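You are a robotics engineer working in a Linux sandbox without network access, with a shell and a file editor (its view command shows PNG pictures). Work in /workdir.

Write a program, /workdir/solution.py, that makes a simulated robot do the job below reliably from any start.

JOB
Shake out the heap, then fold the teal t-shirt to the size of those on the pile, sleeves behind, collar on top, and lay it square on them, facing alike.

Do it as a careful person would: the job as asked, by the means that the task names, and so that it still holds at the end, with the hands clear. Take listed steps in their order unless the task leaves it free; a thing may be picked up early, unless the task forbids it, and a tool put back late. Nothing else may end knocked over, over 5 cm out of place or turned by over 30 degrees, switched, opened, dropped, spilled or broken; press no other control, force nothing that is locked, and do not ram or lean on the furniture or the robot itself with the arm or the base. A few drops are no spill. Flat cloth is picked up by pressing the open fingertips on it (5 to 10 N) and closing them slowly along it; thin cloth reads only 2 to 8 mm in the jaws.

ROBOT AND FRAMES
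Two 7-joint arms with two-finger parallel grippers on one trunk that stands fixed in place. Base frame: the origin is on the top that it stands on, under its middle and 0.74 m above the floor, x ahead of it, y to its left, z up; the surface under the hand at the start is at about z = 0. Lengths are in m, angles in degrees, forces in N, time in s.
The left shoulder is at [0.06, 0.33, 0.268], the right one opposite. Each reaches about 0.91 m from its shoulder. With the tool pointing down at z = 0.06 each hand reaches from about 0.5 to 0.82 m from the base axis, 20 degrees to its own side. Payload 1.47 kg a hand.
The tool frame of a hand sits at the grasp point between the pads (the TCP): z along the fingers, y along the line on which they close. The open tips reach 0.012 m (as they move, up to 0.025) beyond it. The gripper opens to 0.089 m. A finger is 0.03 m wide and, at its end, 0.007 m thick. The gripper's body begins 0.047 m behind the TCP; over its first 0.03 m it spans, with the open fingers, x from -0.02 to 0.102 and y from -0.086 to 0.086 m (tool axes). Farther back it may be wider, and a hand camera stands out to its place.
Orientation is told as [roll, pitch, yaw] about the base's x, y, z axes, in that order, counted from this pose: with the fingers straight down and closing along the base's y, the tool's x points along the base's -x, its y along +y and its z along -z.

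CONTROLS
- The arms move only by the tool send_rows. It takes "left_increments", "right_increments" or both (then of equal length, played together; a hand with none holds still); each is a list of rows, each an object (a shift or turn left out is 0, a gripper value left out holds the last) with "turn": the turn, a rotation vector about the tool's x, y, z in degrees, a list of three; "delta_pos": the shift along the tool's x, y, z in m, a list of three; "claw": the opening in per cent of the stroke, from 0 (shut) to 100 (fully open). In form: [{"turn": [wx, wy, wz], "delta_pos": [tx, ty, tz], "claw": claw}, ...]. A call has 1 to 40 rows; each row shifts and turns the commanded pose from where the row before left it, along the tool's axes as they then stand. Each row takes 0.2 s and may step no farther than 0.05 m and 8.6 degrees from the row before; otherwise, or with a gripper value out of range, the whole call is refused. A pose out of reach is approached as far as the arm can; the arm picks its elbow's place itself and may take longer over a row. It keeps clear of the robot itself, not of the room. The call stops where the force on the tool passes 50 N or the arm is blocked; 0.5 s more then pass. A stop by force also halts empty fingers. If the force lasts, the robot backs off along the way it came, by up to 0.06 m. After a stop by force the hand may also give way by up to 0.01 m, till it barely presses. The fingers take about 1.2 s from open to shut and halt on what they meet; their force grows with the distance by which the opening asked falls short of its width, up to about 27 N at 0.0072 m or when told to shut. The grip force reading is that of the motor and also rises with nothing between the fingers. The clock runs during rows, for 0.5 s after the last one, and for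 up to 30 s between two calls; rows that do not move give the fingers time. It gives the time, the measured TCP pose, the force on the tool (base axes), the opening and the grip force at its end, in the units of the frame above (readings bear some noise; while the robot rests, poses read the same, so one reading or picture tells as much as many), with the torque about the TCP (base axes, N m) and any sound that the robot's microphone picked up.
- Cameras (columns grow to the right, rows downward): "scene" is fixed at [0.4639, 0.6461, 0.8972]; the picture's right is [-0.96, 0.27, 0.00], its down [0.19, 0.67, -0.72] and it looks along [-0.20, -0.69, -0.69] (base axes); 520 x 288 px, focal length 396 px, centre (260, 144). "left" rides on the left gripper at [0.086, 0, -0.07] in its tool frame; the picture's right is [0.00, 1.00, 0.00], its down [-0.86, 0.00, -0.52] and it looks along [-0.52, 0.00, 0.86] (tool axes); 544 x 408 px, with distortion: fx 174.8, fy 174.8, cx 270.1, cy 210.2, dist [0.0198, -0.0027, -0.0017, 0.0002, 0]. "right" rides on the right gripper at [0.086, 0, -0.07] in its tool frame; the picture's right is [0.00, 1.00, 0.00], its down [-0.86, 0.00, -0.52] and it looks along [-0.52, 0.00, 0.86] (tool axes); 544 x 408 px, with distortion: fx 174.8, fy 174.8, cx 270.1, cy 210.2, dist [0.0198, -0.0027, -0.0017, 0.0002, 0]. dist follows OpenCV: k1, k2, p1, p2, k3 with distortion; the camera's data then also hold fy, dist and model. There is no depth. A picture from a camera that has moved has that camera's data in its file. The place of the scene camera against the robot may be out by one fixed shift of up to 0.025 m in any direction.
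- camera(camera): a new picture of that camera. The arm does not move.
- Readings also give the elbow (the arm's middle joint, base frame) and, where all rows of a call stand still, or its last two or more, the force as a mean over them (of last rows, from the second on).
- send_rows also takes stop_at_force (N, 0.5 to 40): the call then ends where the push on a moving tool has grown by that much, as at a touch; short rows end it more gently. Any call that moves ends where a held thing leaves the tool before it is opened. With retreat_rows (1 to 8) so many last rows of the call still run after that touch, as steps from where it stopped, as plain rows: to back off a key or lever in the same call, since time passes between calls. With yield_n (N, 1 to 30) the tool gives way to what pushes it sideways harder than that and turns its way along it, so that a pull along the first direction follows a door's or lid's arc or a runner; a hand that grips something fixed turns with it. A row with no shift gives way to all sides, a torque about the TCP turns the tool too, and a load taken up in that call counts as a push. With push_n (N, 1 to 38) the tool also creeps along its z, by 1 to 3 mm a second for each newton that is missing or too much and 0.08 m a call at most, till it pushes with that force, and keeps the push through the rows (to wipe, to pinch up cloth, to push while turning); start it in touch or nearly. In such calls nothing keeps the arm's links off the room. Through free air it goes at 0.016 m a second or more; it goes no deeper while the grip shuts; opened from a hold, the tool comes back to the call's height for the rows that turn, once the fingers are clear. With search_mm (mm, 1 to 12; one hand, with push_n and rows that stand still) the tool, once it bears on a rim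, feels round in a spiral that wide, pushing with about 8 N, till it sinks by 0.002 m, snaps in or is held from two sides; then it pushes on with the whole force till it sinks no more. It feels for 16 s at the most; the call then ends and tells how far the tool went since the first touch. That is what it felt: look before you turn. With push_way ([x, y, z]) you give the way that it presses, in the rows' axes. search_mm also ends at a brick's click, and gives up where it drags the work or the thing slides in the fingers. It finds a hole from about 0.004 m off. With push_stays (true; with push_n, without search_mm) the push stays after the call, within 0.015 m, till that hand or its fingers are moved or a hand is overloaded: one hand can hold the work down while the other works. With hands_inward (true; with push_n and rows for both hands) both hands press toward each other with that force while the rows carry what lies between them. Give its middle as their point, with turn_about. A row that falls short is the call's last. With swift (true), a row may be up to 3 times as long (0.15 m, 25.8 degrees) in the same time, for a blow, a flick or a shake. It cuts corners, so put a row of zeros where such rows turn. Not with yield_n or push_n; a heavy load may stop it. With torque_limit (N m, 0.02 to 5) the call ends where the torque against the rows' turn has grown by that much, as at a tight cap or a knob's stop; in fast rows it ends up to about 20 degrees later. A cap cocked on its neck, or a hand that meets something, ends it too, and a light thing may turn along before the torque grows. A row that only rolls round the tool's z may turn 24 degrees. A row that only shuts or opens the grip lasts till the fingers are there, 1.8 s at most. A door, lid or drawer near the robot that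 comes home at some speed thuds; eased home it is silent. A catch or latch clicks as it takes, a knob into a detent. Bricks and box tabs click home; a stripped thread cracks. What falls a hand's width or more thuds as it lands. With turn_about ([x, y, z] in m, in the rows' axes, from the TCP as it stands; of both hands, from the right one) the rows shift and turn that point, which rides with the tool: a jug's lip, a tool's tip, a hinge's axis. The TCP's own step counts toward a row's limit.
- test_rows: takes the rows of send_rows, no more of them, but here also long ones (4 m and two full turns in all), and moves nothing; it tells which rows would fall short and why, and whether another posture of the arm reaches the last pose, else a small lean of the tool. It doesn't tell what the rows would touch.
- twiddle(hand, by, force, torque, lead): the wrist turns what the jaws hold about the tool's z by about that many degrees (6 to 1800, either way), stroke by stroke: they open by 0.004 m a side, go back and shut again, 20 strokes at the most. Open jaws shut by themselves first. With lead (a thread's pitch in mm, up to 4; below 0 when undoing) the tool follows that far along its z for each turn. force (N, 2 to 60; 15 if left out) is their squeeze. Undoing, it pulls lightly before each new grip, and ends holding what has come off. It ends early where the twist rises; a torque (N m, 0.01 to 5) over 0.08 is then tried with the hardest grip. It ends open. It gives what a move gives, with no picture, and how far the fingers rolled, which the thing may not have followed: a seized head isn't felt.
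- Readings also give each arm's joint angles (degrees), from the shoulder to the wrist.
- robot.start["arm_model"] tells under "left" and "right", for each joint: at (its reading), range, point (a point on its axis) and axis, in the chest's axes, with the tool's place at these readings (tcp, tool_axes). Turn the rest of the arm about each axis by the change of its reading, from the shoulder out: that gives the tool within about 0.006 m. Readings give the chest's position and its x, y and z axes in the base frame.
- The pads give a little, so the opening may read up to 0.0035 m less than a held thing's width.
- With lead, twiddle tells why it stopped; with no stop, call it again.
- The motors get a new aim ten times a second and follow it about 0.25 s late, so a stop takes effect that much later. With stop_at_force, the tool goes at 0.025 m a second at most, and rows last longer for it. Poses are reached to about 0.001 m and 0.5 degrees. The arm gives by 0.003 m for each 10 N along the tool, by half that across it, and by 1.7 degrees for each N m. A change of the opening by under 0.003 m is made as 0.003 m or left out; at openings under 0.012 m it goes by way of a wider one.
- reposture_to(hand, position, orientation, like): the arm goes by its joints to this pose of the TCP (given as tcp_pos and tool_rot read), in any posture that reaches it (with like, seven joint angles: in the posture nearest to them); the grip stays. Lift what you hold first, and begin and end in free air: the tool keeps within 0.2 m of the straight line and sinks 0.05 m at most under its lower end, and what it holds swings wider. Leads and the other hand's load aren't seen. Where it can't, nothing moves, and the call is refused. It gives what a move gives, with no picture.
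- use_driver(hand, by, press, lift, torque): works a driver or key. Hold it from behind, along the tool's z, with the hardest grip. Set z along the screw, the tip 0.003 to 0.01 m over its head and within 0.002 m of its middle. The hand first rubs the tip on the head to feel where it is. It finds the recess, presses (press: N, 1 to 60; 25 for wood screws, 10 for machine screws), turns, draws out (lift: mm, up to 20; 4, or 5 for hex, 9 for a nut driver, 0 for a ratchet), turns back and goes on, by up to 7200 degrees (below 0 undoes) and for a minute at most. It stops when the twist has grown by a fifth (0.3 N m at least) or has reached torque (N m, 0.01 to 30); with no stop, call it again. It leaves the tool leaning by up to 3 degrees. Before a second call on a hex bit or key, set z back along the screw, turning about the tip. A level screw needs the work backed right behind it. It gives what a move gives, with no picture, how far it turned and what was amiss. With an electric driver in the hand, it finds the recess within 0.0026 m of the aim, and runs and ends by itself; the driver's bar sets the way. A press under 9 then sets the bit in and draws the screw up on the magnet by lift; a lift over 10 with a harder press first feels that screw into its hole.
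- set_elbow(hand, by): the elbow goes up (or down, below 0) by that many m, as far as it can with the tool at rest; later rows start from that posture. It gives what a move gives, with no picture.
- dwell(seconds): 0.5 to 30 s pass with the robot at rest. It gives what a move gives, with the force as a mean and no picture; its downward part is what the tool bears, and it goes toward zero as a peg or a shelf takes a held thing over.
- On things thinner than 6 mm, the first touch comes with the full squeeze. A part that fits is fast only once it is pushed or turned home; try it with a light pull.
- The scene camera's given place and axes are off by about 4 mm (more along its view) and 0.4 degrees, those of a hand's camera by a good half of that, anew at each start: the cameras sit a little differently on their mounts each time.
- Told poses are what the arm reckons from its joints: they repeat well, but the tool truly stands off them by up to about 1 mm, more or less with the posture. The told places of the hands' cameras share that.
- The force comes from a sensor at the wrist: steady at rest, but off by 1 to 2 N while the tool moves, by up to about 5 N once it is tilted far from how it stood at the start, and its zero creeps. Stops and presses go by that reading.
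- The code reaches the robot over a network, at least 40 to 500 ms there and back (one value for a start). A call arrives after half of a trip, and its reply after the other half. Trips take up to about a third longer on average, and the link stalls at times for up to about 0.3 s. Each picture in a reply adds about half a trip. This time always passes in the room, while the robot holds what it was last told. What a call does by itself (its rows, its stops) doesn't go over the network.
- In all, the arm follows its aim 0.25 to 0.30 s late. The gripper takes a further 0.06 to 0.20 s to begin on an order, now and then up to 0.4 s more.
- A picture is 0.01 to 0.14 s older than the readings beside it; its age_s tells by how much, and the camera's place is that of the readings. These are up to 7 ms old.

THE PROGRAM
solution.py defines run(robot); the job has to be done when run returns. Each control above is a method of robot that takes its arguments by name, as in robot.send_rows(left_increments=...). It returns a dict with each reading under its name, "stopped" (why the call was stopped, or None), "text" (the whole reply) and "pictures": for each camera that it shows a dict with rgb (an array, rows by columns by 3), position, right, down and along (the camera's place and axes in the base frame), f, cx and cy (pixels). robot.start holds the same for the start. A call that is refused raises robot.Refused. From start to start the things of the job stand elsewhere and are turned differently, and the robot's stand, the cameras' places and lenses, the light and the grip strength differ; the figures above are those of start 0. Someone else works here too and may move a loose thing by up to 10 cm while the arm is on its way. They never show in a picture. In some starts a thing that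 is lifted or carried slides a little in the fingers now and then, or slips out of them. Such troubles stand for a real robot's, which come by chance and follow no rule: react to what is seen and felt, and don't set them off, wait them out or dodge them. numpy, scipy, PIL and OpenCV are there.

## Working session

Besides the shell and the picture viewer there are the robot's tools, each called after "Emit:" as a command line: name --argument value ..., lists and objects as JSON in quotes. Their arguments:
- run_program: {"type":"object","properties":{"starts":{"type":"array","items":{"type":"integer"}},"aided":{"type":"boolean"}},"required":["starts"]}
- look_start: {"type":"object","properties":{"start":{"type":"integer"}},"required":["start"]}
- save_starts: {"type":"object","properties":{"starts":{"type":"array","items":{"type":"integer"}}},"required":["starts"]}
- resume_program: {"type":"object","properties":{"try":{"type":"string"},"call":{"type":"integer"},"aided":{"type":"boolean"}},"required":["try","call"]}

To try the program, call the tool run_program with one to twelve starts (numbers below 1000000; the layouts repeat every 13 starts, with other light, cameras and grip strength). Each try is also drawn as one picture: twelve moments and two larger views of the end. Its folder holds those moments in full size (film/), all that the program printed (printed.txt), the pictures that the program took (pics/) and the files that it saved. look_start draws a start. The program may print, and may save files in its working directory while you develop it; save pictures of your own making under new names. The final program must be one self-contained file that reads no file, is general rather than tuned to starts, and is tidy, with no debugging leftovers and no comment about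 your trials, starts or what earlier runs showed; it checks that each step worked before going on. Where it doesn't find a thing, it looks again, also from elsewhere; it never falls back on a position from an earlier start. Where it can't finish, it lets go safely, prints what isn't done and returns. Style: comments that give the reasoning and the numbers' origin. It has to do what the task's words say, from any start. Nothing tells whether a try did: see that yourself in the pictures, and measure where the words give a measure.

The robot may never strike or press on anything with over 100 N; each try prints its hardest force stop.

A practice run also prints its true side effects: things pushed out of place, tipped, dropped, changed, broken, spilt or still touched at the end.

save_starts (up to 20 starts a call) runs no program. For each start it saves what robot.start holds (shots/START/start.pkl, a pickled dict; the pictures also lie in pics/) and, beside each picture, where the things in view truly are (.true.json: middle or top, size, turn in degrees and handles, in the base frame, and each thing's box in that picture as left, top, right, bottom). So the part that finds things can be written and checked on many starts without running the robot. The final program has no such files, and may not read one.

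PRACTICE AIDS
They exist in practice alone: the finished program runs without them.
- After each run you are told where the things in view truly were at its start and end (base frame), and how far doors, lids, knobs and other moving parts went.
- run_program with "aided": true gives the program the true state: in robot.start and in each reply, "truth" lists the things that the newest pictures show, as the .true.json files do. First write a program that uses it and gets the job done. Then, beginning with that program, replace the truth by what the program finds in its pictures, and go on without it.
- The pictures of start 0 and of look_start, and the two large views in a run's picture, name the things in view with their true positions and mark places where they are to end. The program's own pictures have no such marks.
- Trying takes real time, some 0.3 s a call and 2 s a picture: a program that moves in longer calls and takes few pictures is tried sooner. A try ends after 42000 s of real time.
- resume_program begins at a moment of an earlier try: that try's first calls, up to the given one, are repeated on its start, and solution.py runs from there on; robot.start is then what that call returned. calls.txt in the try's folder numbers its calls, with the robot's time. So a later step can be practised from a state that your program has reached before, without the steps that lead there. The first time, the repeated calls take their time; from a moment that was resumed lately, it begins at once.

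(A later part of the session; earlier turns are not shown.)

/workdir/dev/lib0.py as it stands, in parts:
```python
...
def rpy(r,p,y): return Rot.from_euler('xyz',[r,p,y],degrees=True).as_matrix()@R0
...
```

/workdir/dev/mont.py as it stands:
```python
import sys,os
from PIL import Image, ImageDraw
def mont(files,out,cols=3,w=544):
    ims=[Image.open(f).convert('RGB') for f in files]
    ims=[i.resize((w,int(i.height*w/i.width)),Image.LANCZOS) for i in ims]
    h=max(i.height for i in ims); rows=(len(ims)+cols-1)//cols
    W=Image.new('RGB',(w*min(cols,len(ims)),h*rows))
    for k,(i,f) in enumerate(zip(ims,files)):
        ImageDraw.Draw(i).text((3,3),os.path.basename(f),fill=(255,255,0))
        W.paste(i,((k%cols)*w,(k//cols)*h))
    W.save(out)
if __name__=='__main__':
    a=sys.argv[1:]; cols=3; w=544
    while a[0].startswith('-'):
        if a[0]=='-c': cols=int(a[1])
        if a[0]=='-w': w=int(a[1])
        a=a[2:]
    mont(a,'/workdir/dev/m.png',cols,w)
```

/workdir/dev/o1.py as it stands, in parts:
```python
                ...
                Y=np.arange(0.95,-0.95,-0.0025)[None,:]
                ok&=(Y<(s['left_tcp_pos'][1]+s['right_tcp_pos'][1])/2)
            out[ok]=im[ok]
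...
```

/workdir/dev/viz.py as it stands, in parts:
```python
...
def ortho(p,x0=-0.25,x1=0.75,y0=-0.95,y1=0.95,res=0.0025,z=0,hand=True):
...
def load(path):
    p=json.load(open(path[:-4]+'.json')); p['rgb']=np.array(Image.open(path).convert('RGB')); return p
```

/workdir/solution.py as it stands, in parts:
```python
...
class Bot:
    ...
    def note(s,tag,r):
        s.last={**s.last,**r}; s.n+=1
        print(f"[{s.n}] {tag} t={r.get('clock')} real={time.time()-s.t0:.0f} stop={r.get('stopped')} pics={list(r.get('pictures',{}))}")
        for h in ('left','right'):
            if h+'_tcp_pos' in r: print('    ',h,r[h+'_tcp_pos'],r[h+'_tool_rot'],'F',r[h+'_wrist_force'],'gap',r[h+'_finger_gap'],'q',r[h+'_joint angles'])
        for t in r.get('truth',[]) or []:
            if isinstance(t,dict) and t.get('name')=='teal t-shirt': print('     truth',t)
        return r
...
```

View /workdir/dev/m.png

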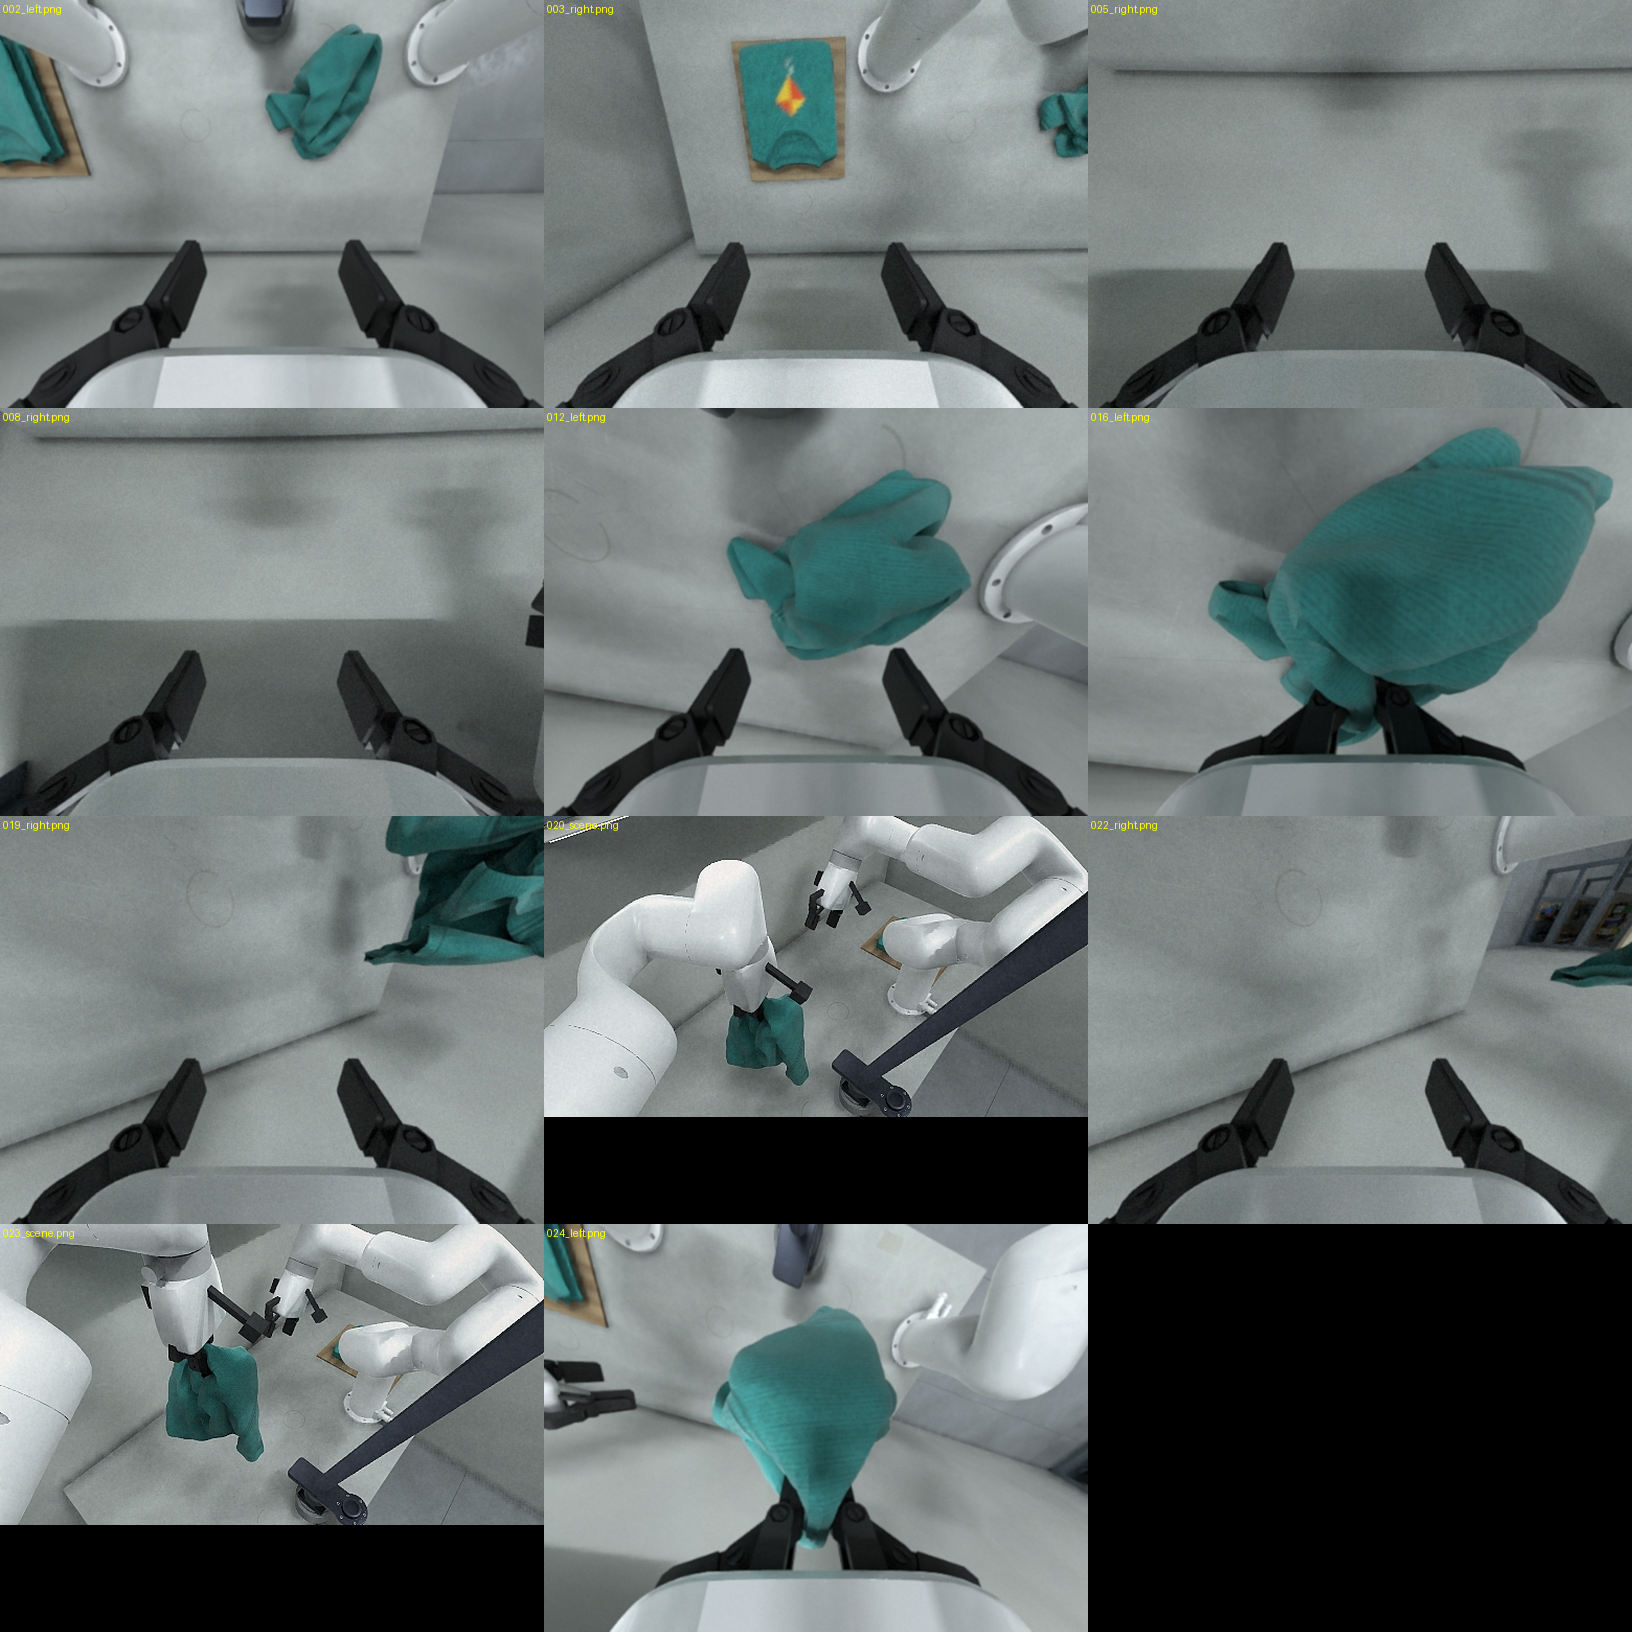

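View /workdir/runs/003_start2/film.png

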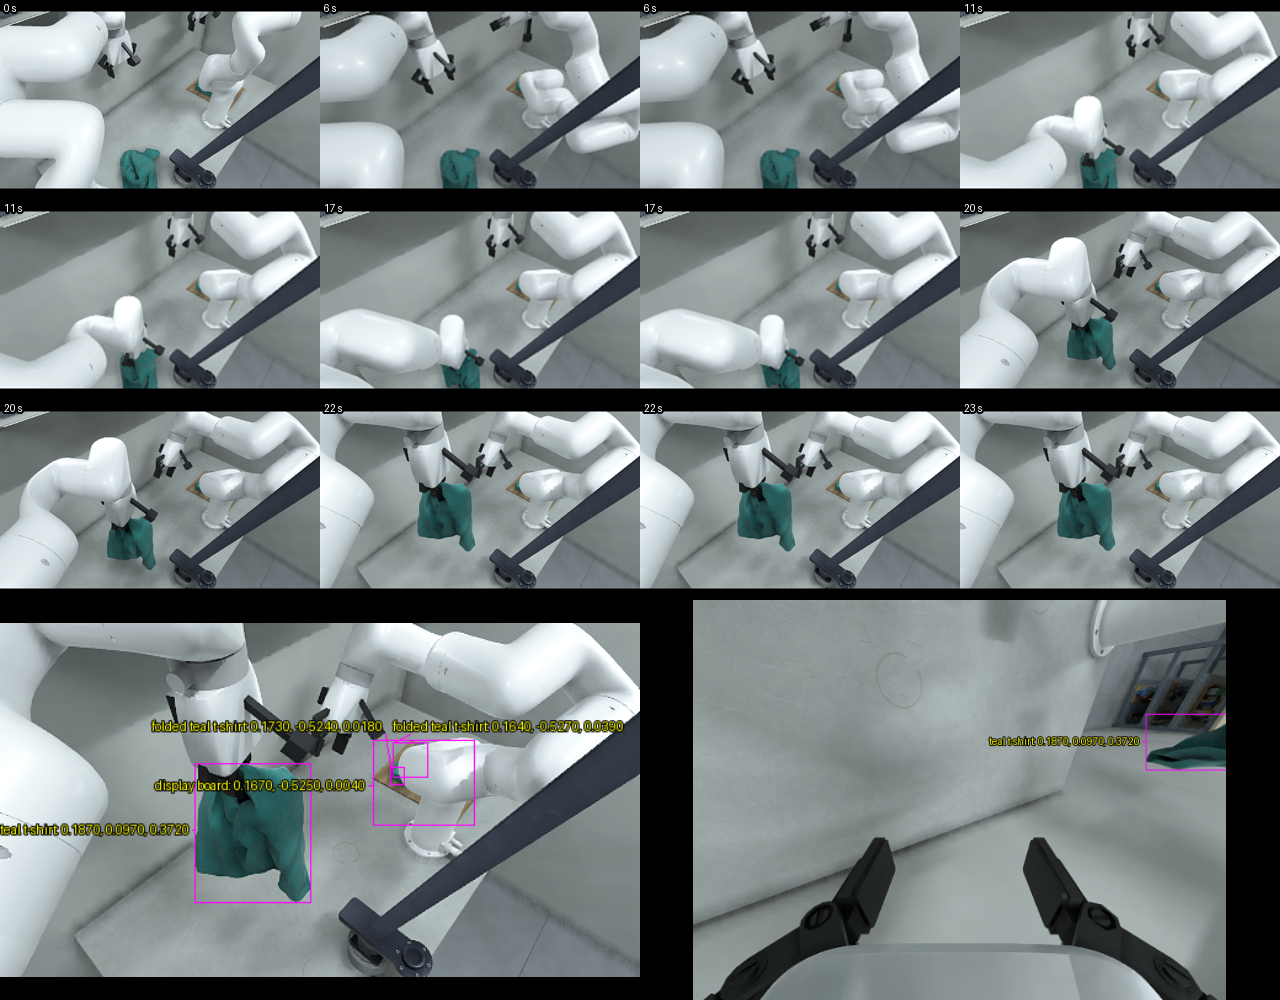

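```bash
cd /workdir
python3 dev/mont.py -c 2 -w 1040 shots/0/pics/000_scene.png shots/6/pics/000_scene.png shots/10/pics/000_scene.png shots/3/pics/000_scene.png
```

```text
(no output)
```

View /workdir/dev/m.png

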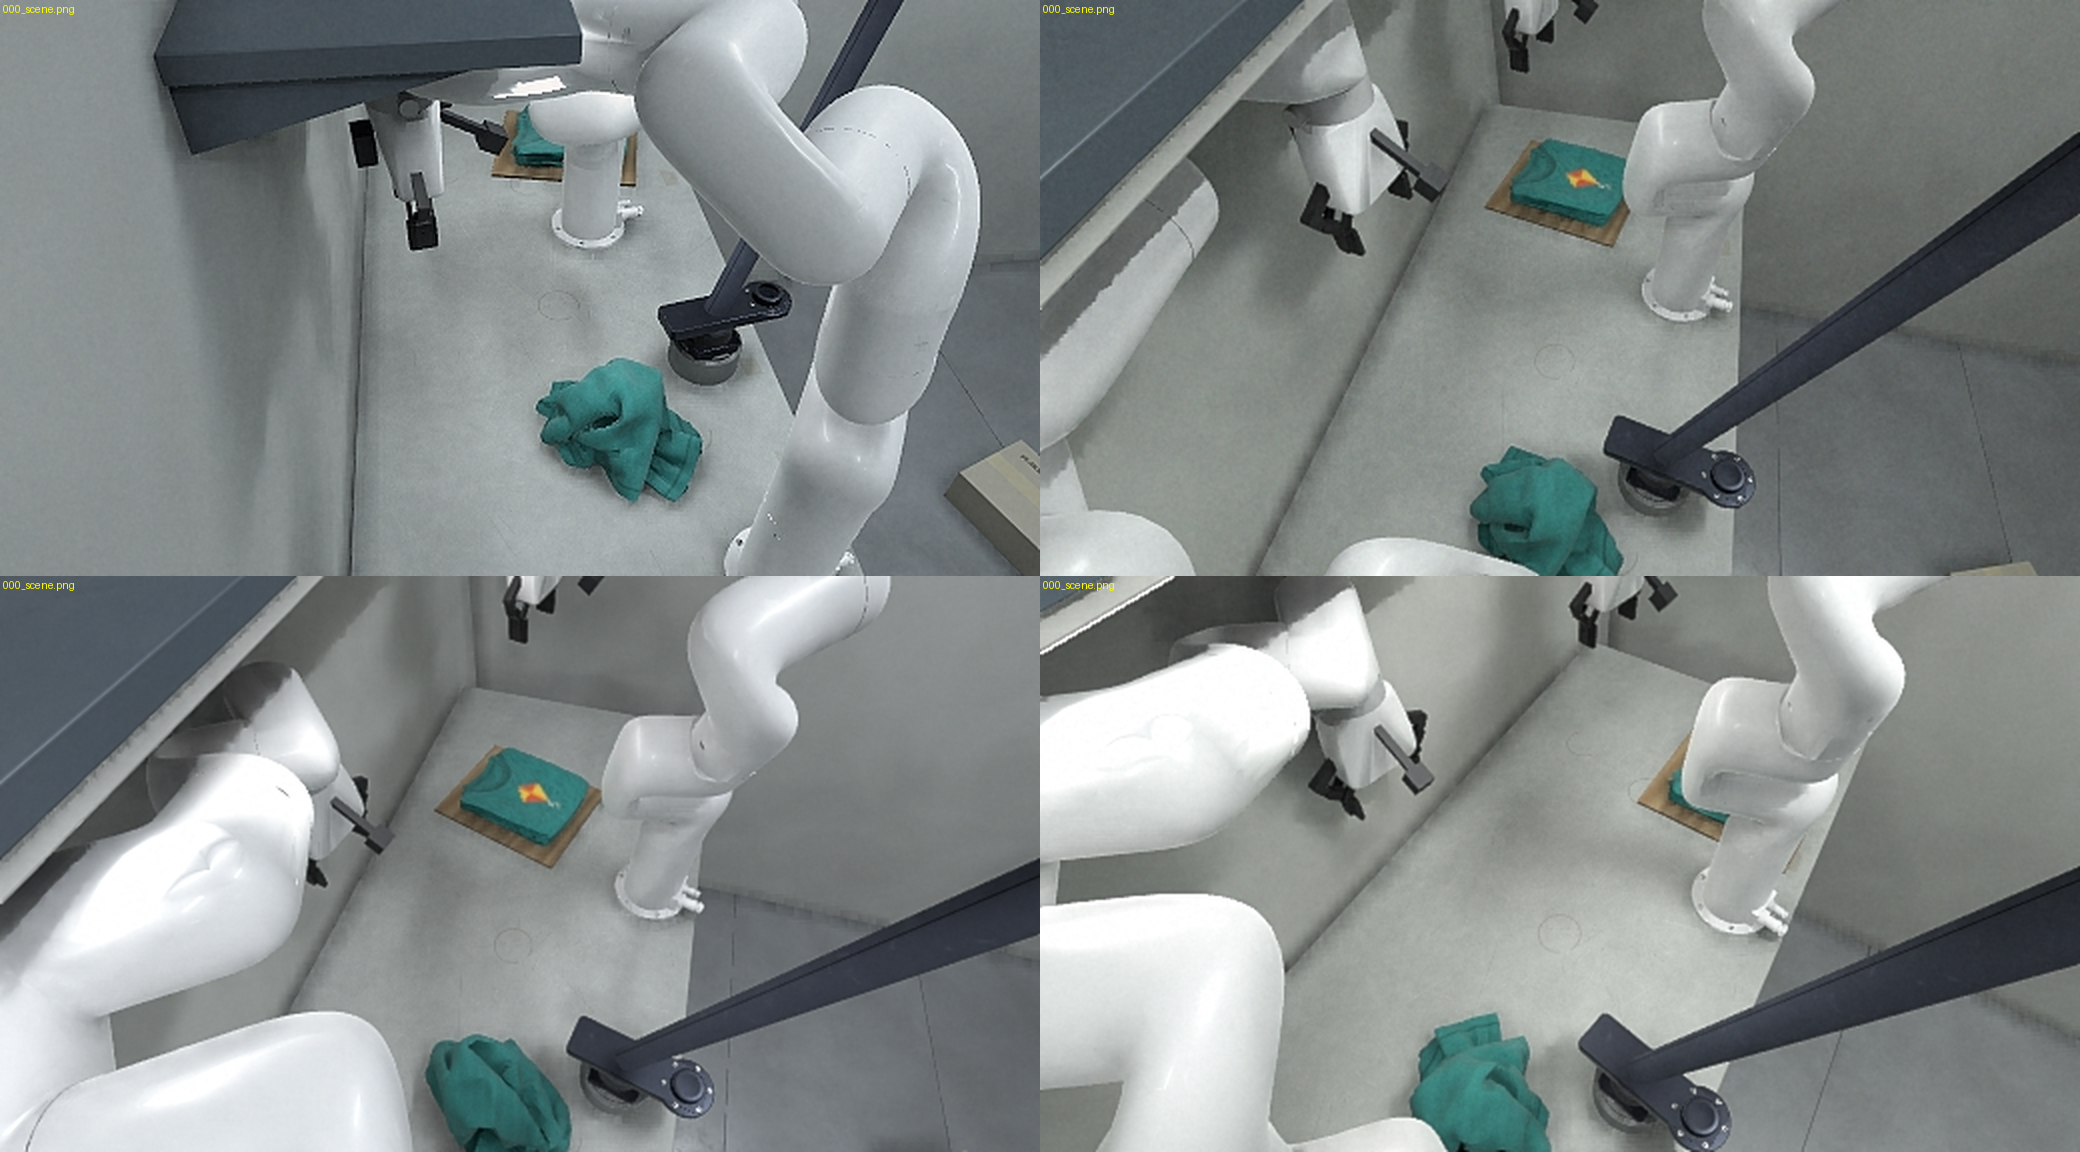

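```bash
cd /workdir && cat > dev/t1.py <<'EOF'
import sys; sys.path.insert(0,'/workdir/dev')
from viz import *
def ray(p,u,v):
    d=p['along']+p['right']*(u-p['cx'])/p['f']+p['down']*(v-p['cy'])/p['f']; return p['position'],d
def tf(bl,br):
    f=lambda q:np.array([0.75-q[1]*.0025,0.95-q[0]*.0025,0])
    a,b=f(bl),f(br); ey=(a-b)/np.linalg.norm(a-b); ex=np.array([ey[1],-ey[0],0]); print('len',np.linalg.norm(a-b),'wall dist',a@ex,'left',a@ey,'ang',np.degrees(np.arctan2(ex[1],ex[0])))
    return a,np.stack([ex,ey,[0,0,1]])
S=lambda i:pickle.load(open(f'/workdir/shots/{i}/start.pkl','rb'))['pictures']['scene']
p=S(0); a,M=tf((253,78),(720,155))
def inT(p,a,M,u,v):
    o,d=ray(p,u,v); return M@(o-a),M@d
for nm,uv in dict(top=(155,57),bot=(163,85),br=(193,153),br0=(169,87)).items():
    o,d=inT(p,a,M,uv[0]/2,uv[1]/2)
    for w in (0.0,0.01,0.02): print(nm,w,(o+d*(w-o[0])/d[0]).round(3))
for nm,uv in dict(ftop=(581,35),fbot=(580,63),l=(497,100)).items():
    o,d=inT(p,a,M,uv[0]/2,uv[1]/2)
    for z in (0.6,0.62,0.64,0.66,0.68,0.7): print(nm,(o+d*(z-o[2])/d[2]).round(3))
for i,bl,br,pts in[(6,(195,140),(660,50),[(0,255),(283,0),(0,283),(310,0),(0,108)]),(10,(233,124),(660,35),[(0,293),(320,0),(0,325),(350,0)])]:
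    p=S(i); a,M=tf(bl,br)
    for uv in pts:
        o,d=inT(p,a,M,uv[0]/2,uv[1]/2)
        print(i,uv,[(o+d*(z-o[2])/d[2]).round(3).tolist() for z in (0.62,0.65,0.68)])
EOF
python3 dev/t1.py
```

```text
len 1.183263495591747 wall dist 0.49595356586786354 left 0.4035607891048764 ang -9.362815917805976
top 0.0 [ 0.    -0.085  0.702]
top 0.01 [ 0.01  -0.113  0.688]
top 0.02 [ 0.02  -0.14   0.675]
bot 0.0 [ 0.    -0.083  0.687]
bot 0.01 [ 0.01  -0.11   0.672]
bot 0.02 [ 0.02  -0.138  0.658]
br 0.0 [ 0.    -0.093  0.638]
br 0.01 [ 0.01  -0.121  0.62 ]
br 0.02 [ 0.02  -0.149  0.602]
br0 0.0 [ 0.    -0.09   0.682]
br0 0.01 [ 0.01  -0.118  0.667]
br0 0.02 [ 0.02  -0.146  0.652]
ftop [-0.262 -0.29   0.6  ]
ftop [-0.254 -0.249  0.62 ]
ftop [-0.246 -0.209  0.64 ]
ftop [-0.238 -0.169  0.66 ]
ftop [-0.23  -0.128  0.68 ]
ftop [-0.222 -0.088  0.7  ]
fbot [-0.254 -0.243  0.6  ]
fbot [-0.246 -0.206  0.62 ]
fbot [-0.239 -0.169  0.64 ]
fbot [-0.231 -0.132  0.66 ]
fbot [-0.224 -0.095  0.68 ]
fbot [-0.217 -0.057  0.7  ]
l [-0.185 -0.196  0.6  ]
l [-0.182 -0.162  0.62 ]
l [-0.179 -0.128  0.64 ]
l [-0.176 -0.094  0.66 ]
l [-0.174 -0.06   0.68 ]
l [-0.171 -0.026  0.7  ]
len 1.184074005288521 wall dist 0.48059707202282315 left 0.3780644182716607 ang 10.954062643398334
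6 (0, 255) [[-0.175, -0.2, 0.62], [-0.216, -0.183, 0.65], [-0.257, -0.165, 0.68]]
6 (283, 0) [[-0.188, -0.426, 0.62], [-0.227, -0.371, 0.65], [-0.266, -0.315, 0.68]]
6 (0, 283) [[-0.186, -0.188, 0.62], [-0.226, -0.172, 0.65], [-0.265, -0.157, 0.68]]
6 (310, 0) [[-0.206, -0.43, 0.62], [-0.242, -0.374, 0.65], [-0.278, -0.318, 0.68]]
6 (0, 108) [[-0.098, -0.287, 0.62], [-0.152, -0.255, 0.65], [-0.206, -0.223, 0.68]]
len 1.0904414243782194 wall dist 0.5057298243364635 left 0.269988138214644 ang 11.773647183151855
10 (0, 293) [[-0.168, -0.114, 0.62], [-0.208, -0.103, 0.65], [-0.249, -0.092, 0.68]]
10 (320, 0) [[-0.178, -0.395, 0.62], [-0.217, -0.341, 0.65], [-0.256, -0.287, 0.68]]
10 (0, 325) [[-0.182, -0.1, 0.62], [-0.22, -0.092, 0.65], [-0.259, -0.083, 0.68]]
10 (350, 0) [[-0.2, -0.401, 0.62], [-0.235, -0.346, 0.65], [-0.271, -0.291, 0.68]]
```

```bash
cd /workdir
cat > dev/t2.py <<'EOF'
import sys; sys.path.insert(0,'/workdir/dev')
from viz import *
from lib0 import *
S=lambda i:pickle.load(open(f'/workdir/shots/{i}/start.pkl','rb'))
def ray(p,u,v):
    d=p['along']+p['right']*(u-p['cx'])/p['f']+p['down']*(v-p['cy'])/p['f']; return p['position'],d/np.linalg.norm(d)
obs={0:[(356,152),(441,0)],6:[(312,226),(520,77)],10:[(318,245),(520,153)],3:[(305,245),(520,160)],4:[(290,145),(520,35)],7:[(425,245),(510,85)],11:[(150,215),(0,62)]}
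N=[];c=[]
for i,(a,b) in obs.items():
    p=S(i)['pictures']['scene']; o,d1=ray(p,*a); _,d2=ray(p,*b); n=np.cross(d1,d2); n/=np.linalg.norm(n); N.append(n); c.append(n@o)
N=np.array(N);c=np.array(c)
for z in (0.1,0.2,0.4,0.6):
    s=np.linalg.lstsq(N[:,:2],c-N[:,2]*z,rcond=None); print(z,s[0],np.abs(N[:,:2]@s[0]+N[:,2]*z-c).max())
def tri(o):
    A=np.zeros((3,3));B=np.zeros(3)
    for i,uv in o.items():
        q,d=ray(S(i)['pictures']['scene'],*uv); M=np.eye(3)-np.outer(d,d); A+=M;B+=M@q
    return np.linalg.solve(A,B)
print('plate front',tri({0:(330,157),6:(286,216),10:(289,236),3:(276,228),4:(260,150)}))
print('knob',tri({0:(383,147),6:(344,237),10:(344,254),3:(331,271)}))
print('rod foot',tri({0:(356,152),6:(312,226),10:(318,245),3:(305,245),4:(290,145)}))
class Arm:
    def __init__(s,m):
        s.at=np.radians(m['at']); s.pt=np.array(m['point'])+[0,0,.268]; s.ax=np.array(m['axis']); s.ax/=np.linalg.norm(s.ax,axis=1)[:,None]
        s.tcp=np.array(m['tcp'])+[0,0,.268]; s.R=Rot.from_matrix(np.array(m['tool_axes']).T).as_matrix()
    def fk(s,q):
        R=np.eye(3);t=np.zeros(3);P=[];A=[]
        for i in range(7):
            P.append(R@s.pt[i]+t);A.append(R@s.ax[i])
            Q=Rot.from_rotvec(s.ax[i]*(q[i]-s.at[i])).as_matrix(); t=t+R@(s.pt[i]-Q@s.pt[i]); R=R@Q
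        p=R@s.tcp+t; P=np.array(P);A=np.array(A)
        return p,R@s.R,np.vstack([np.cross(A,p-P).T,A.T]),P,A
    def follow(s,q,p1,R1,n=20):
        p0,R0_,*_=s.fk(q); rv=Rot.from_matrix(R0_.T@R1).as_rotvec()
        for k in range(1,n+1):
            pt=p0+(p1-p0)*k/n; Rt=R0_@Rot.from_rotvec(rv*k/n).as_matrix()
            for _ in range(3):
                p,R,J,*_=s.fk(q); e=np.r_[pt-p,Rot.from_matrix(Rt@R.T).as_rotvec()]
                q=q+J.T@np.linalg.solve(J@J.T+1e-5*np.eye(6),e)
        return q
s=S(2)
import re
for h in('left','right'):
    a=Arm(s['arm_model'][h]); q=a.at
    print(h,'zero',a.fk(np.zeros(7))[3].round(4).tolist(),a.fk(np.zeros(7))[4].round(2).tolist(),a.fk(np.zeros(7))[0].round(4),a.fk(np.zeros(7))[1].round(2).tolist())
    for l in open('/workdir/runs/003_start2/printed.txt'):
        if l.strip().startswith(h+' ['):
            v=[np.array(eval(x)) for x in re.findall(r'\[.*?\]',l)]
            if np.abs(np.radians(v[3])-q).max()<0.02: continue
            q2=a.follow(q,v[0],rpy(*v[1])); print(np.degrees(q2).round(0),v[3],(a.fk(np.radians(v[3]))[0]-v[0]).round(4)); q=np.radians(v[3])
EOF
python3 dev/t2.py
```

```text
0.1 [ 0.00071867 -0.00738842] 0.021996502714263816
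0.2 [-0.02449265 -0.00635974] 0.016496916466082784
0.4 [-0.07491529 -0.00430237] 0.010437726822402987
0.6 [-0.12533793 -0.00224501] 0.007563602662880434
plate front [ 0.06533854 -0.00060277  0.12545698]
knob [-0.08363164 -0.0032685   0.13387814]
rod foot [-0.00465862 -0.00269503  0.13098025]
left zero [[0.06, 0.33, 0.268], [0.06, 0.33, 0.268], [0.06, 0.33, 0.5611], [0.1124, 0.33, 0.561], [0.035, 0.3301, 0.9036], [0.035, 0.3301, 0.9036], [-0.041, 0.33, 1.0005]] [[0.0, 0.0, -1.0], [-0.0, 1.0, 0.0], [0.0, 0.0, -1.0], [-0.0, 1.0, 0.0], [-0.0, 0.0, -1.0], [-0.0, 1.0, -0.0], [-0.0, -0.0, -1.0]] [-0.0409  0.33    1.1503] [[-1.0, 0.0, 0.0], [-0.0, -1.0, 0.0], [0.0, 0.0, 1.0]]
[  66.   -5.  -20.  105.    9.   90. -135.] [  63.9   -4.9  -18.9  104.6    9.1   90.4 -135.3] [ 0.0003  0.0002 -0.0003]
[ 64. -37.   1. 166.   1.  51. -96.] [ 62.8 -37.3   1.6 166.4   1.4  50.9 -96.6] [ 0.0001  0.0003 -0.0002]
[ 63. -17.   2. 172.   2.  25. -97.] [ 62.8 -17.4   2.  172.1   1.5  25.5 -96.5] [ 0.0001  0.0005 -0.    ]
[  60.  -42.   -1.  141.   -1.   82. -100.] [  60.4  -42.1   -1.3  140.7   -0.8   81.6 -100.5] [-0.0001 -0.      0.    ]
[  61.  -34.   -1.  110.   -1.  104. -100.] [  60.2  -34.    -0.9  110.3   -0.4  103.9 -100.6] [ 0.0002 -0.0004  0.0003]
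right zero [[0.06, -0.33, 0.268], [0.06, -0.33, 0.268], [0.0601, -0.33, 0.561], [0.1125, -0.3299, 0.561], [0.035, -0.33, 0.9035], [0.035, -0.33, 0.9035], [-0.0409, -0.33, 1.0006]] [[0.0, 0.0, 1.0], [-0.0, 1.0, 0.0], [0.0, -0.0, 1.0], [-0.0, 1.0, 0.0], [-0.0, -0.0, 1.0], [0.0, 1.0, 0.0], [0.0, -0.0, 1.0]] [-0.0408 -0.3299  1.1504] [[-1.0, -0.0, 0.0], [0.0, -1.0, -0.0], [0.0, -0.0, 1.0]]
[-52. -24.  21. 119.   1.  97. 147.] [-51.6 -24.3  20.9 118.8   0.5  96.9 147. ] [0.0003 0.0003 0.    ]
[ -32. -106.   17.  168.   41.   72.  154.] [ -32.6 -106.3   17.1  168.3   41.    72.6  153.3] [ 0.0002 -0.0004 -0.0004]
[-37. -89.  11. 149.  36.  74. 153.] [-36.9 -89.1  11.1 149.4  36.4  74.5 152.9] [0.     0.0002 0.0001]
[-42. -56.  27. 136.  23.  97. 157.] [-41.7 -56.4  27.4 136.4  22.7  96.5 156.8] [ 0.0004 -0.      0.0003]
[-34. -55.  27. 154.  50.  91. 155.] [-33.7 -55.   26.8 153.8  49.7  91.  155.4] [ 0.     -0.0003  0.0001]
```

```bash
cd /workdir
mkdir -p dev/src && cat > dev/src/a_geometry.py <<'EOF'
import numpy as np
import cv2
from scipy import ndimage
from scipy.spatial.transform import Rotation

HANDS = ("left", "right")
OTHER = {"left": "right", "right": "left"}
TOOL_DOWN = np.diag([-1.0, 1.0, -1.0])   # tool axes at roll = pitch = yaw = 0
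STROKE = 0.089                           # the gripper's full opening


class Failure(Exception):
    """A step that did not work; the text says which."""


def unit(v):
    v = np.asarray(v, float)
    return v / max(np.linalg.norm(v), 1e-12)


def heading(v):
    """Direction of a horizontal vector in degrees."""
    return float(np.degrees(np.arctan2(v[1], v[0])))


def direction(degrees):
    return np.array([np.cos(np.radians(degrees)), np.sin(np.radians(degrees))])


def across(v):
    """A horizontal vector turned a quarter turn to the left."""
    return np.array([-v[1], v[0]])


def wrap(degrees):
    return (degrees + 180.0) % 360.0 - 180.0


def pose(xy, z, yaw=0.0, lean=(0.0, 0.0)):
    """A tool pose as six numbers that can be blended linearly.

    yaw turns the tool about its own axis (0: the fingers close along y and the camera is on
    the -x side); lean then swings the fingers from straight down toward that horizontal
    direction, by its length in degrees."""
    return np.array([xy[0], xy[1], z, yaw, lean[0], lean[1]], float)


def pose_axes(poses):
    """Rotation matrices of an array of poses."""
    p = np.asarray(poses, float).reshape(-1, 6)
    zero = np.zeros(len(p))
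    swing = Rotation.from_rotvec(np.stack([p[:, 5], -p[:, 4], zero], 1), degrees=True)
    twist = Rotation.from_rotvec(np.stack([zero, zero, p[:, 3]], 1), degrees=True)
    return ((swing * twist).as_matrix() @ TOOL_DOWN).reshape(np.shape(poses)[:-1] + (3, 3))


def pose_from(position, axes):
    z = axes[:, 2]
    lean = unit(z[:2]) * np.degrees(np.arccos(np.clip(-z[2], -1, 1)))
    swing = Rotation.from_rotvec([lean[1], -lean[0], 0], degrees=True).as_matrix()
    return pose(position, position[2], heading((swing.T @ axes @ TOOL_DOWN)[:, 0]), lean)


def cross(a, b):
    """np.cross over the last axis, without its overhead."""
    return a[..., [1, 2, 0]] * b[..., [2, 0, 1]] - a[..., [2, 0, 1]] * b[..., [1, 2, 0]]


class Arm:
    """Kinematics of one arm, from robot.start["arm_model"], for many postures at once."""

    # Balls that cover the hand: x, y, z in the tool frame and radius, after the gripper's data.
    HAND_BALLS = np.array([[0, 0, -0.150, 0.042], [0, 0, -0.110, 0.042], [0, 0, -0.075, 0.036],
                           [0, 0.050, -0.055, 0.030], [0, -0.050, -0.055, 0.030],
                           [0.086, 0, -0.078, 0.022], [0.055, 0, -0.105, 0.018],
                           [0, 0, -0.008, 0.020]])
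    # Radii for shoulder, upper arm (2), elbow, forearm (4), wrist and last motor (2).
    LINK_RADII = np.array([0.085, 0.06, 0.06, 0.08, 0.05, 0.05, 0.05, 0.05, 0.055, 0.045, 0.045])
    RADII = np.concatenate([LINK_RADII, HAND_BALLS[:, 3]])
    FIRST_HAND_BALL = len(LINK_RADII)

    def __init__(self, model, chest):
        self.at = np.radians(model["at"])
        self.limits = np.radians(model["range"])
        self.points = np.array(model["point"]) + chest
        self.axes = np.array([unit(a) for a in model["axis"]])
        self.tcp = np.array(model["tcp"]) + chest
        self.tool = Rotation.from_matrix(np.array(model["tool_axes"]).T).as_matrix()
        self.skew = np.array([np.cross(np.eye(3), a) for a in self.axes])
        self.skew2 = self.skew @ self.skew
        self.base = self.points[0, :2]

    def forward(self, q):
        """TCP, tool axes, joint points and joint axes for postures q (n by 7, radians)."""
        turn = (q - self.at)[:, :, None, None]
        spin = np.eye(3) + np.sin(turn) * self.skew + (1 - np.cos(turn)) * self.skew2
        links = np.empty_like(spin)
        links[:, 0] = spin[:, 0]
        for i in range(1, 7):
            links[:, i] = links[:, i - 1] @ spin[:, i]
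        steps = np.diff(np.vstack([self.points, self.tcp]), axis=0)
        chain = self.points[0] + np.cumsum((links @ steps[:, :, None])[..., 0], axis=1)
        points = np.concatenate([np.broadcast_to(self.points[0], (len(q), 1, 3)), chain[:, :6]], 1)
        return chain[:, 6], links[:, 6] @ self.tool, points, (links @ self.axes[:, :, None])[..., 0]

    def follow(self, q, paths):
        """Postures along paths (n by steps by 6) and how far each falls short.

        The robot's controller takes the smallest joint step for each row, so the same is done
        here, by damped least squares."""
        goals = pose_axes(paths)
        q = np.array(np.broadcast_to(q, (len(paths), 7)))
        postures = np.empty(paths.shape[:2] + (7,))
        for k in range(paths.shape[1]):
            for _ in range(2):
                tcp, tool, points, axes = self.forward(q)
                twist = 0.5 * cross(tool.swapaxes(1, 2), goals[:, k].swapaxes(1, 2)).sum(1)
                error = np.concatenate([paths[:, k, :3] - tcp, twist], 1)
                jac = np.concatenate([cross(axes, tcp[:, None] - points), axes], 2)
                gram = jac.swapaxes(1, 2) @ jac + 1e-4 * np.eye(6)
                q = q + np.clip((jac @ np.linalg.solve(gram, error[..., None]))[..., 0], -0.5, 0.5)
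            postures[:, k] = q
        tcp = self.forward(postures.reshape(-1, 7))[0].reshape(paths.shape[:2] + (3,))
        return postures, np.linalg.norm(tcp - paths[..., :3], axis=2)

    def balls(self, q):
        """Centres of the balls (radii: RADII) that cover the arm in postures q (... by 7)."""
        tcp, tool, p, axes = self.forward(np.reshape(q, (-1, 7)))
        # The forearm lies on the fifth joint's axis, which passes beside the elbow.
        root = p[:, 4] + axes[:, 4] * ((p[:, 3] - p[:, 4]) * axes[:, 4]).sum(1, keepdims=True)
        links = [p[:, 1], (p[:, 1] + p[:, 2]) / 2, 0.2 * p[:, 1] + 0.8 * p[:, 2], p[:, 3]]
        links += [root + (p[:, 4] - root) * t for t in (0.1, 0.35, 0.6, 0.8, 1.0)]
        links += [tcp - tool[:, :, 2] * back for back in (0.255, 0.20)]
        hand = tcp[:, None] + self.HAND_BALLS[:, :3] @ tool.swapaxes(1, 2)
        return np.concatenate([np.stack(links, 1), hand], 1).reshape(np.shape(q)[:-1] + (-1, 3))


class Room:
    """The table and what limits the arms around it.

    Table coordinates are (depth, run): the distance from the back edge and from the left end.
    The sizes were measured in the cameras' pictures; where the table stands is found anew."""

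    LENGTH, DEPTH = 1.19, 0.60
    SHELF_DEPTH, SHELF_HEIGHT = 0.26, 0.64
    # The post between the arms: its foot, its bracket and the rod that leans backward.
    POST = np.array([[0, 0, 0.03, 0.055], [0.04, 0, 0.12, 0.04], [-0.03, 0, 0.12, 0.05]]
                    + [[0.026 - 0.252 * z, 0, z, 0.03] for z in np.arange(0.18, 0.9, 0.06)])

    def __init__(self, corner, angle):
        self.corner = np.asarray(corner, float)      # back left corner
        self.angle = angle
        self.ahead = direction(angle)                # toward the wall
        self.left = across(self.ahead)

    def place(self, depth, run):
        return self.corner - depth * self.ahead - run * self.left

    def depth(self, points):
        return (self.corner - np.asarray(points)[..., :2]) @ self.ahead

    def run(self, points):
        return (self.corner - np.asarray(points)[..., :2]) @ self.left

    def clearance(self, balls):
        """Least distance of an arm's balls from walls, shelf, post and table top."""
        depth, z = self.depth(balls), balls[..., 2]
        out, below = depth - self.SHELF_DEPTH, self.SHELF_HEIGHT - z
        shelf = np.where((out > 0) & (below > 0), np.hypot(out, below), np.maximum(out, below))
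        post = (np.linalg.norm(balls[..., None, :] - self.POST[:, :3], axis=-1) - self.POST[:, 3]).min(-1)
        gap = np.minimum.reduce([depth, self.LENGTH + 0.01 - self.run(balls), shelf, post]) - Arm.RADII
        # The fingers (the last ball) are meant to touch the table.
        gap[..., :-1] = np.minimum(gap[..., :-1], z[..., :-1] - Arm.RADII[:-1] + 0.01)
        return gap[..., 1:].min(-1)
EOF
cat > dev/src/b_pictures.py <<'EOF'


# ---------------------------------------------------------------- pictures

def project(picture, points):
    """Pixel columns and rows of points (base frame), and which of them lie in the picture."""
    rel = (points - picture["position"]).astype(np.float32)
    axes = np.array([picture["right"], picture["down"], picture["along"]], np.float32)
    x, y, z = np.moveaxis(rel @ axes.T, -1, 0)
    ahead = z > 0.02
    x, y = x / np.maximum(z, 0.02), y / np.maximum(z, 0.02)
    r2 = x * x + y * y
    if picture.get("dist") is not None:
        k1, k2, p1, p2, k3 = (float(k) for k in picture["dist"])
        scale = 1 + r2 * (k1 + r2 * (k2 + r2 * k3))
        x, y = (x * scale + 2 * p1 * x * y + p2 * (r2 + 2 * x * x),
                y * scale + 2 * p2 * x * y + p1 * (r2 + 2 * y * y))
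    u = picture["f"] * x + picture["cx"]
    v = picture.get("fy", picture["f"]) * y + picture["cy"]
    rows, cols = picture["rgb"].shape[:2]
    # Beyond r2 = 5 (outside any of these pictures) the distortion polynomial folds back.
    return u, v, ahead & (r2 < 5) & (u >= 0) & (u <= cols - 1) & (v >= 0) & (v <= rows - 1)


def own_gripper(picture):
    """The pixels of a hand camera's picture that its own open gripper covers, generously."""
    mask = np.zeros(picture["rgb"].shape[:2], np.uint8)
    # Outline of the right half, in focal lengths from the picture's centre.
    half = np.array([[0, 0.66], [0.44, 0.66], [0.32, 0.38], [0.36, 0.11], [0.56, 0.11],
                     [0.84, 0.50], [1.7, 1.0], [1.7, 1.5], [0, 1.5]])
    for side in (1, -1):
        outline = half * [side, 1] * picture["f"] + [picture["cx"], picture["cy"]]
        cv2.fillPoly(mask, [outline.astype(np.int32)], 1)
    return mask > 0


def sample(picture, image, points, hidden=None):
    """The values of image (same size as the picture) at points, and where they are valid."""
    u, v, seen = project(picture, points)
    u, v = u.astype(np.float32), v.astype(np.float32)
    if hidden is not None:
        seen &= cv2.remap(hidden.astype(np.uint8), u, v, cv2.INTER_NEAREST) == 0
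    return cv2.remap(image, u, v, cv2.INTER_LINEAR), seen


def find_room(pictures):
    """The table's place from hand cameras' pictures: the dark joint between top and wall gives
    its back edge, and the steps in brightness at its two ends give the rest."""
    views = []
    for p in pictures:
        grey = cv2.GaussianBlur(p["rgb"].astype(np.float32).mean(2), (0, 0), 1.0)
        views.append((p, np.log(grey + 5), own_gripper(p) | (saturation(p["rgb"]) > 0.3)))

    def levels(angle, aheads, lefts):
        a, b = np.meshgrid(aheads, lefts, indexing="ij")
        xy = a[..., None] * direction(angle) + b[..., None] * across(direction(angle))
        points = np.dstack([xy, np.zeros_like(a)])
        return [sample(p, grey, points, hidden) for p, grey, hidden in views]

    def joint(angle, aheads):
        total, count = 0, 0
        for grey, seen in levels(angle, aheads, np.arange(-0.9, 0.9, 0.02)):
            ridge = np.minimum(grey[:-10], grey[10:]) - grey[5:-5]
            ok = seen[:-10] & seen[10:] & seen[5:-5]
            total, count = total + (np.clip(ridge, 0, 0.3) * ok).sum(1), count + ok.sum(1)
        score = total / (count + 10)
        return score.max(), angle, aheads[5 + score.argmax()]

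    aheads = np.arange(0.3, 0.8, 0.004)
    _, angle, _ = max(joint(a, aheads) for a in np.arange(-25, 25.1, 1.5))
    strength, angle, back = max(joint(a, aheads) for a in angle + np.arange(-1, 1.01, 0.25))
    if strength < 0.03:
        raise Failure("the table's back edge was not found")

    lefts = np.arange(-1.3, 1.3, 0.005)
    steps = np.zeros(len(lefts))
    for grey, seen in levels(angle, back - np.arange(0.02, 0.32, 0.01), lefts):
        ok = seen[:, 4:] & seen[:, :-4]
        step = (np.minimum(np.abs(grey[:, 4:] - grey[:, :-4]), 0.15) * ok).sum(0) / (ok.sum(0) + 5)
        steps[2:-2] = np.maximum(steps[2:-2], step)
    span = int(round(Room.LENGTH / 0.005))
    both = ndimage.gaussian_filter1d(steps[span:] + steps[:-span], 1.5)
    # Both arms stand on the table, 0.33 m to either side.
    both[(lefts[span:] < 0.3) | (lefts[:-span] > -0.3)] = 0
    end = lefts[span + both.argmax()]
    return Room(back * direction(angle) + end * across(direction(angle)), angle)


def saturation(rgb):
    rgb = cv2.blur(rgb, (3, 3)).astype(np.float32)
    return (rgb.max(2) - rgb.min(2)) / (rgb.max(2) + 10)
EOF
cat > dev/t3.py <<'EOF'
import sys,time; sys.path.insert(0,'/workdir/dev')
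import viz,pickle
from PIL import Image
exec(open('/workdir/dev/src/a_geometry.py').read()+open('/workdir/dev/src/b_pictures.py').read())
ims=[]
for i in range(13):
    s=pickle.load(open(f'/workdir/shots/{i}/start.pkl','rb'))
    t=time.time(); room=find_room([s['pictures'][h] for h in HANDS]); t=time.time()-t
    cl=[room.clearance(Arm(s['arm_model'][h],np.array(s['chest position'])).balls(np.radians(s[h+'_joint angles']))) for h in HANDS]
    print(i,room.angle,room.depth([0,0]).round(3),room.run([0,0]).round(3),round(t,2),np.round(cl,3))
    out=None
    for c in ['left','right']:
        im,ok=viz.ortho(s['pictures'][c],res=0.004)
        if out is None: out=im
        else:
            Y=np.arange(0.95,-0.95,-0.004)[None,:]
            ok&=(Y<(s['left_tcp_pos'][1]+s['right_tcp_pos'][1])/2); out[ok]=im[ok]
    for d,r in [(0,0),(0,1.19),(.3,0),(.3,1.19),(0,.6)]:
        x,y=room.place(d,r); cv2.circle(out,(int((.95-y)/.004),int((.75-x)/.004)),2,(255,0,0),-1)
    ims.append(out[:200])
ims+= [ims[0]*0]*2
Image.fromarray(np.vstack([np.hstack(ims[j:j+3]) for j in range(0,15,3)])).save('/workdir/dev/m.png')
a=Arm(s['arm_model']['left'],np.array(s['chest position']))
for n in (1,10,100):
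    t=time.time(); P=np.linspace(pose((.3166,-.051),.33),pose((.3,.1),.1,40),20)[None].repeat(n,0); q,e=a.follow(a.at,P); t1=time.time(); c=room.clearance(a.balls(q)); print(n,t1-t,time.time()-t1,e.max())
EOF
python3 dev/t3.py
```

```text
0 -9.5 0.504 0.41 0.13 [-0.004  0.015]
1 2.0 0.544 0.74 0.12 [0.028 0.   ]
2 0.75 0.5 0.39 0.12 [-0.007 -0.001]
3 10.75 0.508 0.39 0.12 [-0.003  0.06 ]
4 -8.0 0.488 0.41 0.12 [0.025 0.016]
5 -12.0 0.512 0.79 0.12 [0.064 0.005]
6 11.25 0.484 0.38 0.12 [0.002 0.03 ]
7 -2.0 0.536 0.74 0.12 [ 0.021 -0.003]
8 -2.25 0.536 0.455 0.12 [0.032 0.046]
9 6.5 0.484 0.395 0.12 [0.02  0.025]
10 12.0 0.508 0.37 0.12 [-0.001 -0.002]
11 -10.5 0.488 0.375 0.12 [ 0.031 -0.001]
12 8.0 0.496 0.385 0.13 [-0.004 -0.003]
1 0.004109621047973633 0.00045990943908691406 1.190611604947507e-06
10 0.0053942203521728516 0.0029571056365966797 1.190611604947507e-06
100 0.018194913864135742 0.05341744422912598 1.190611604947507e-06
```

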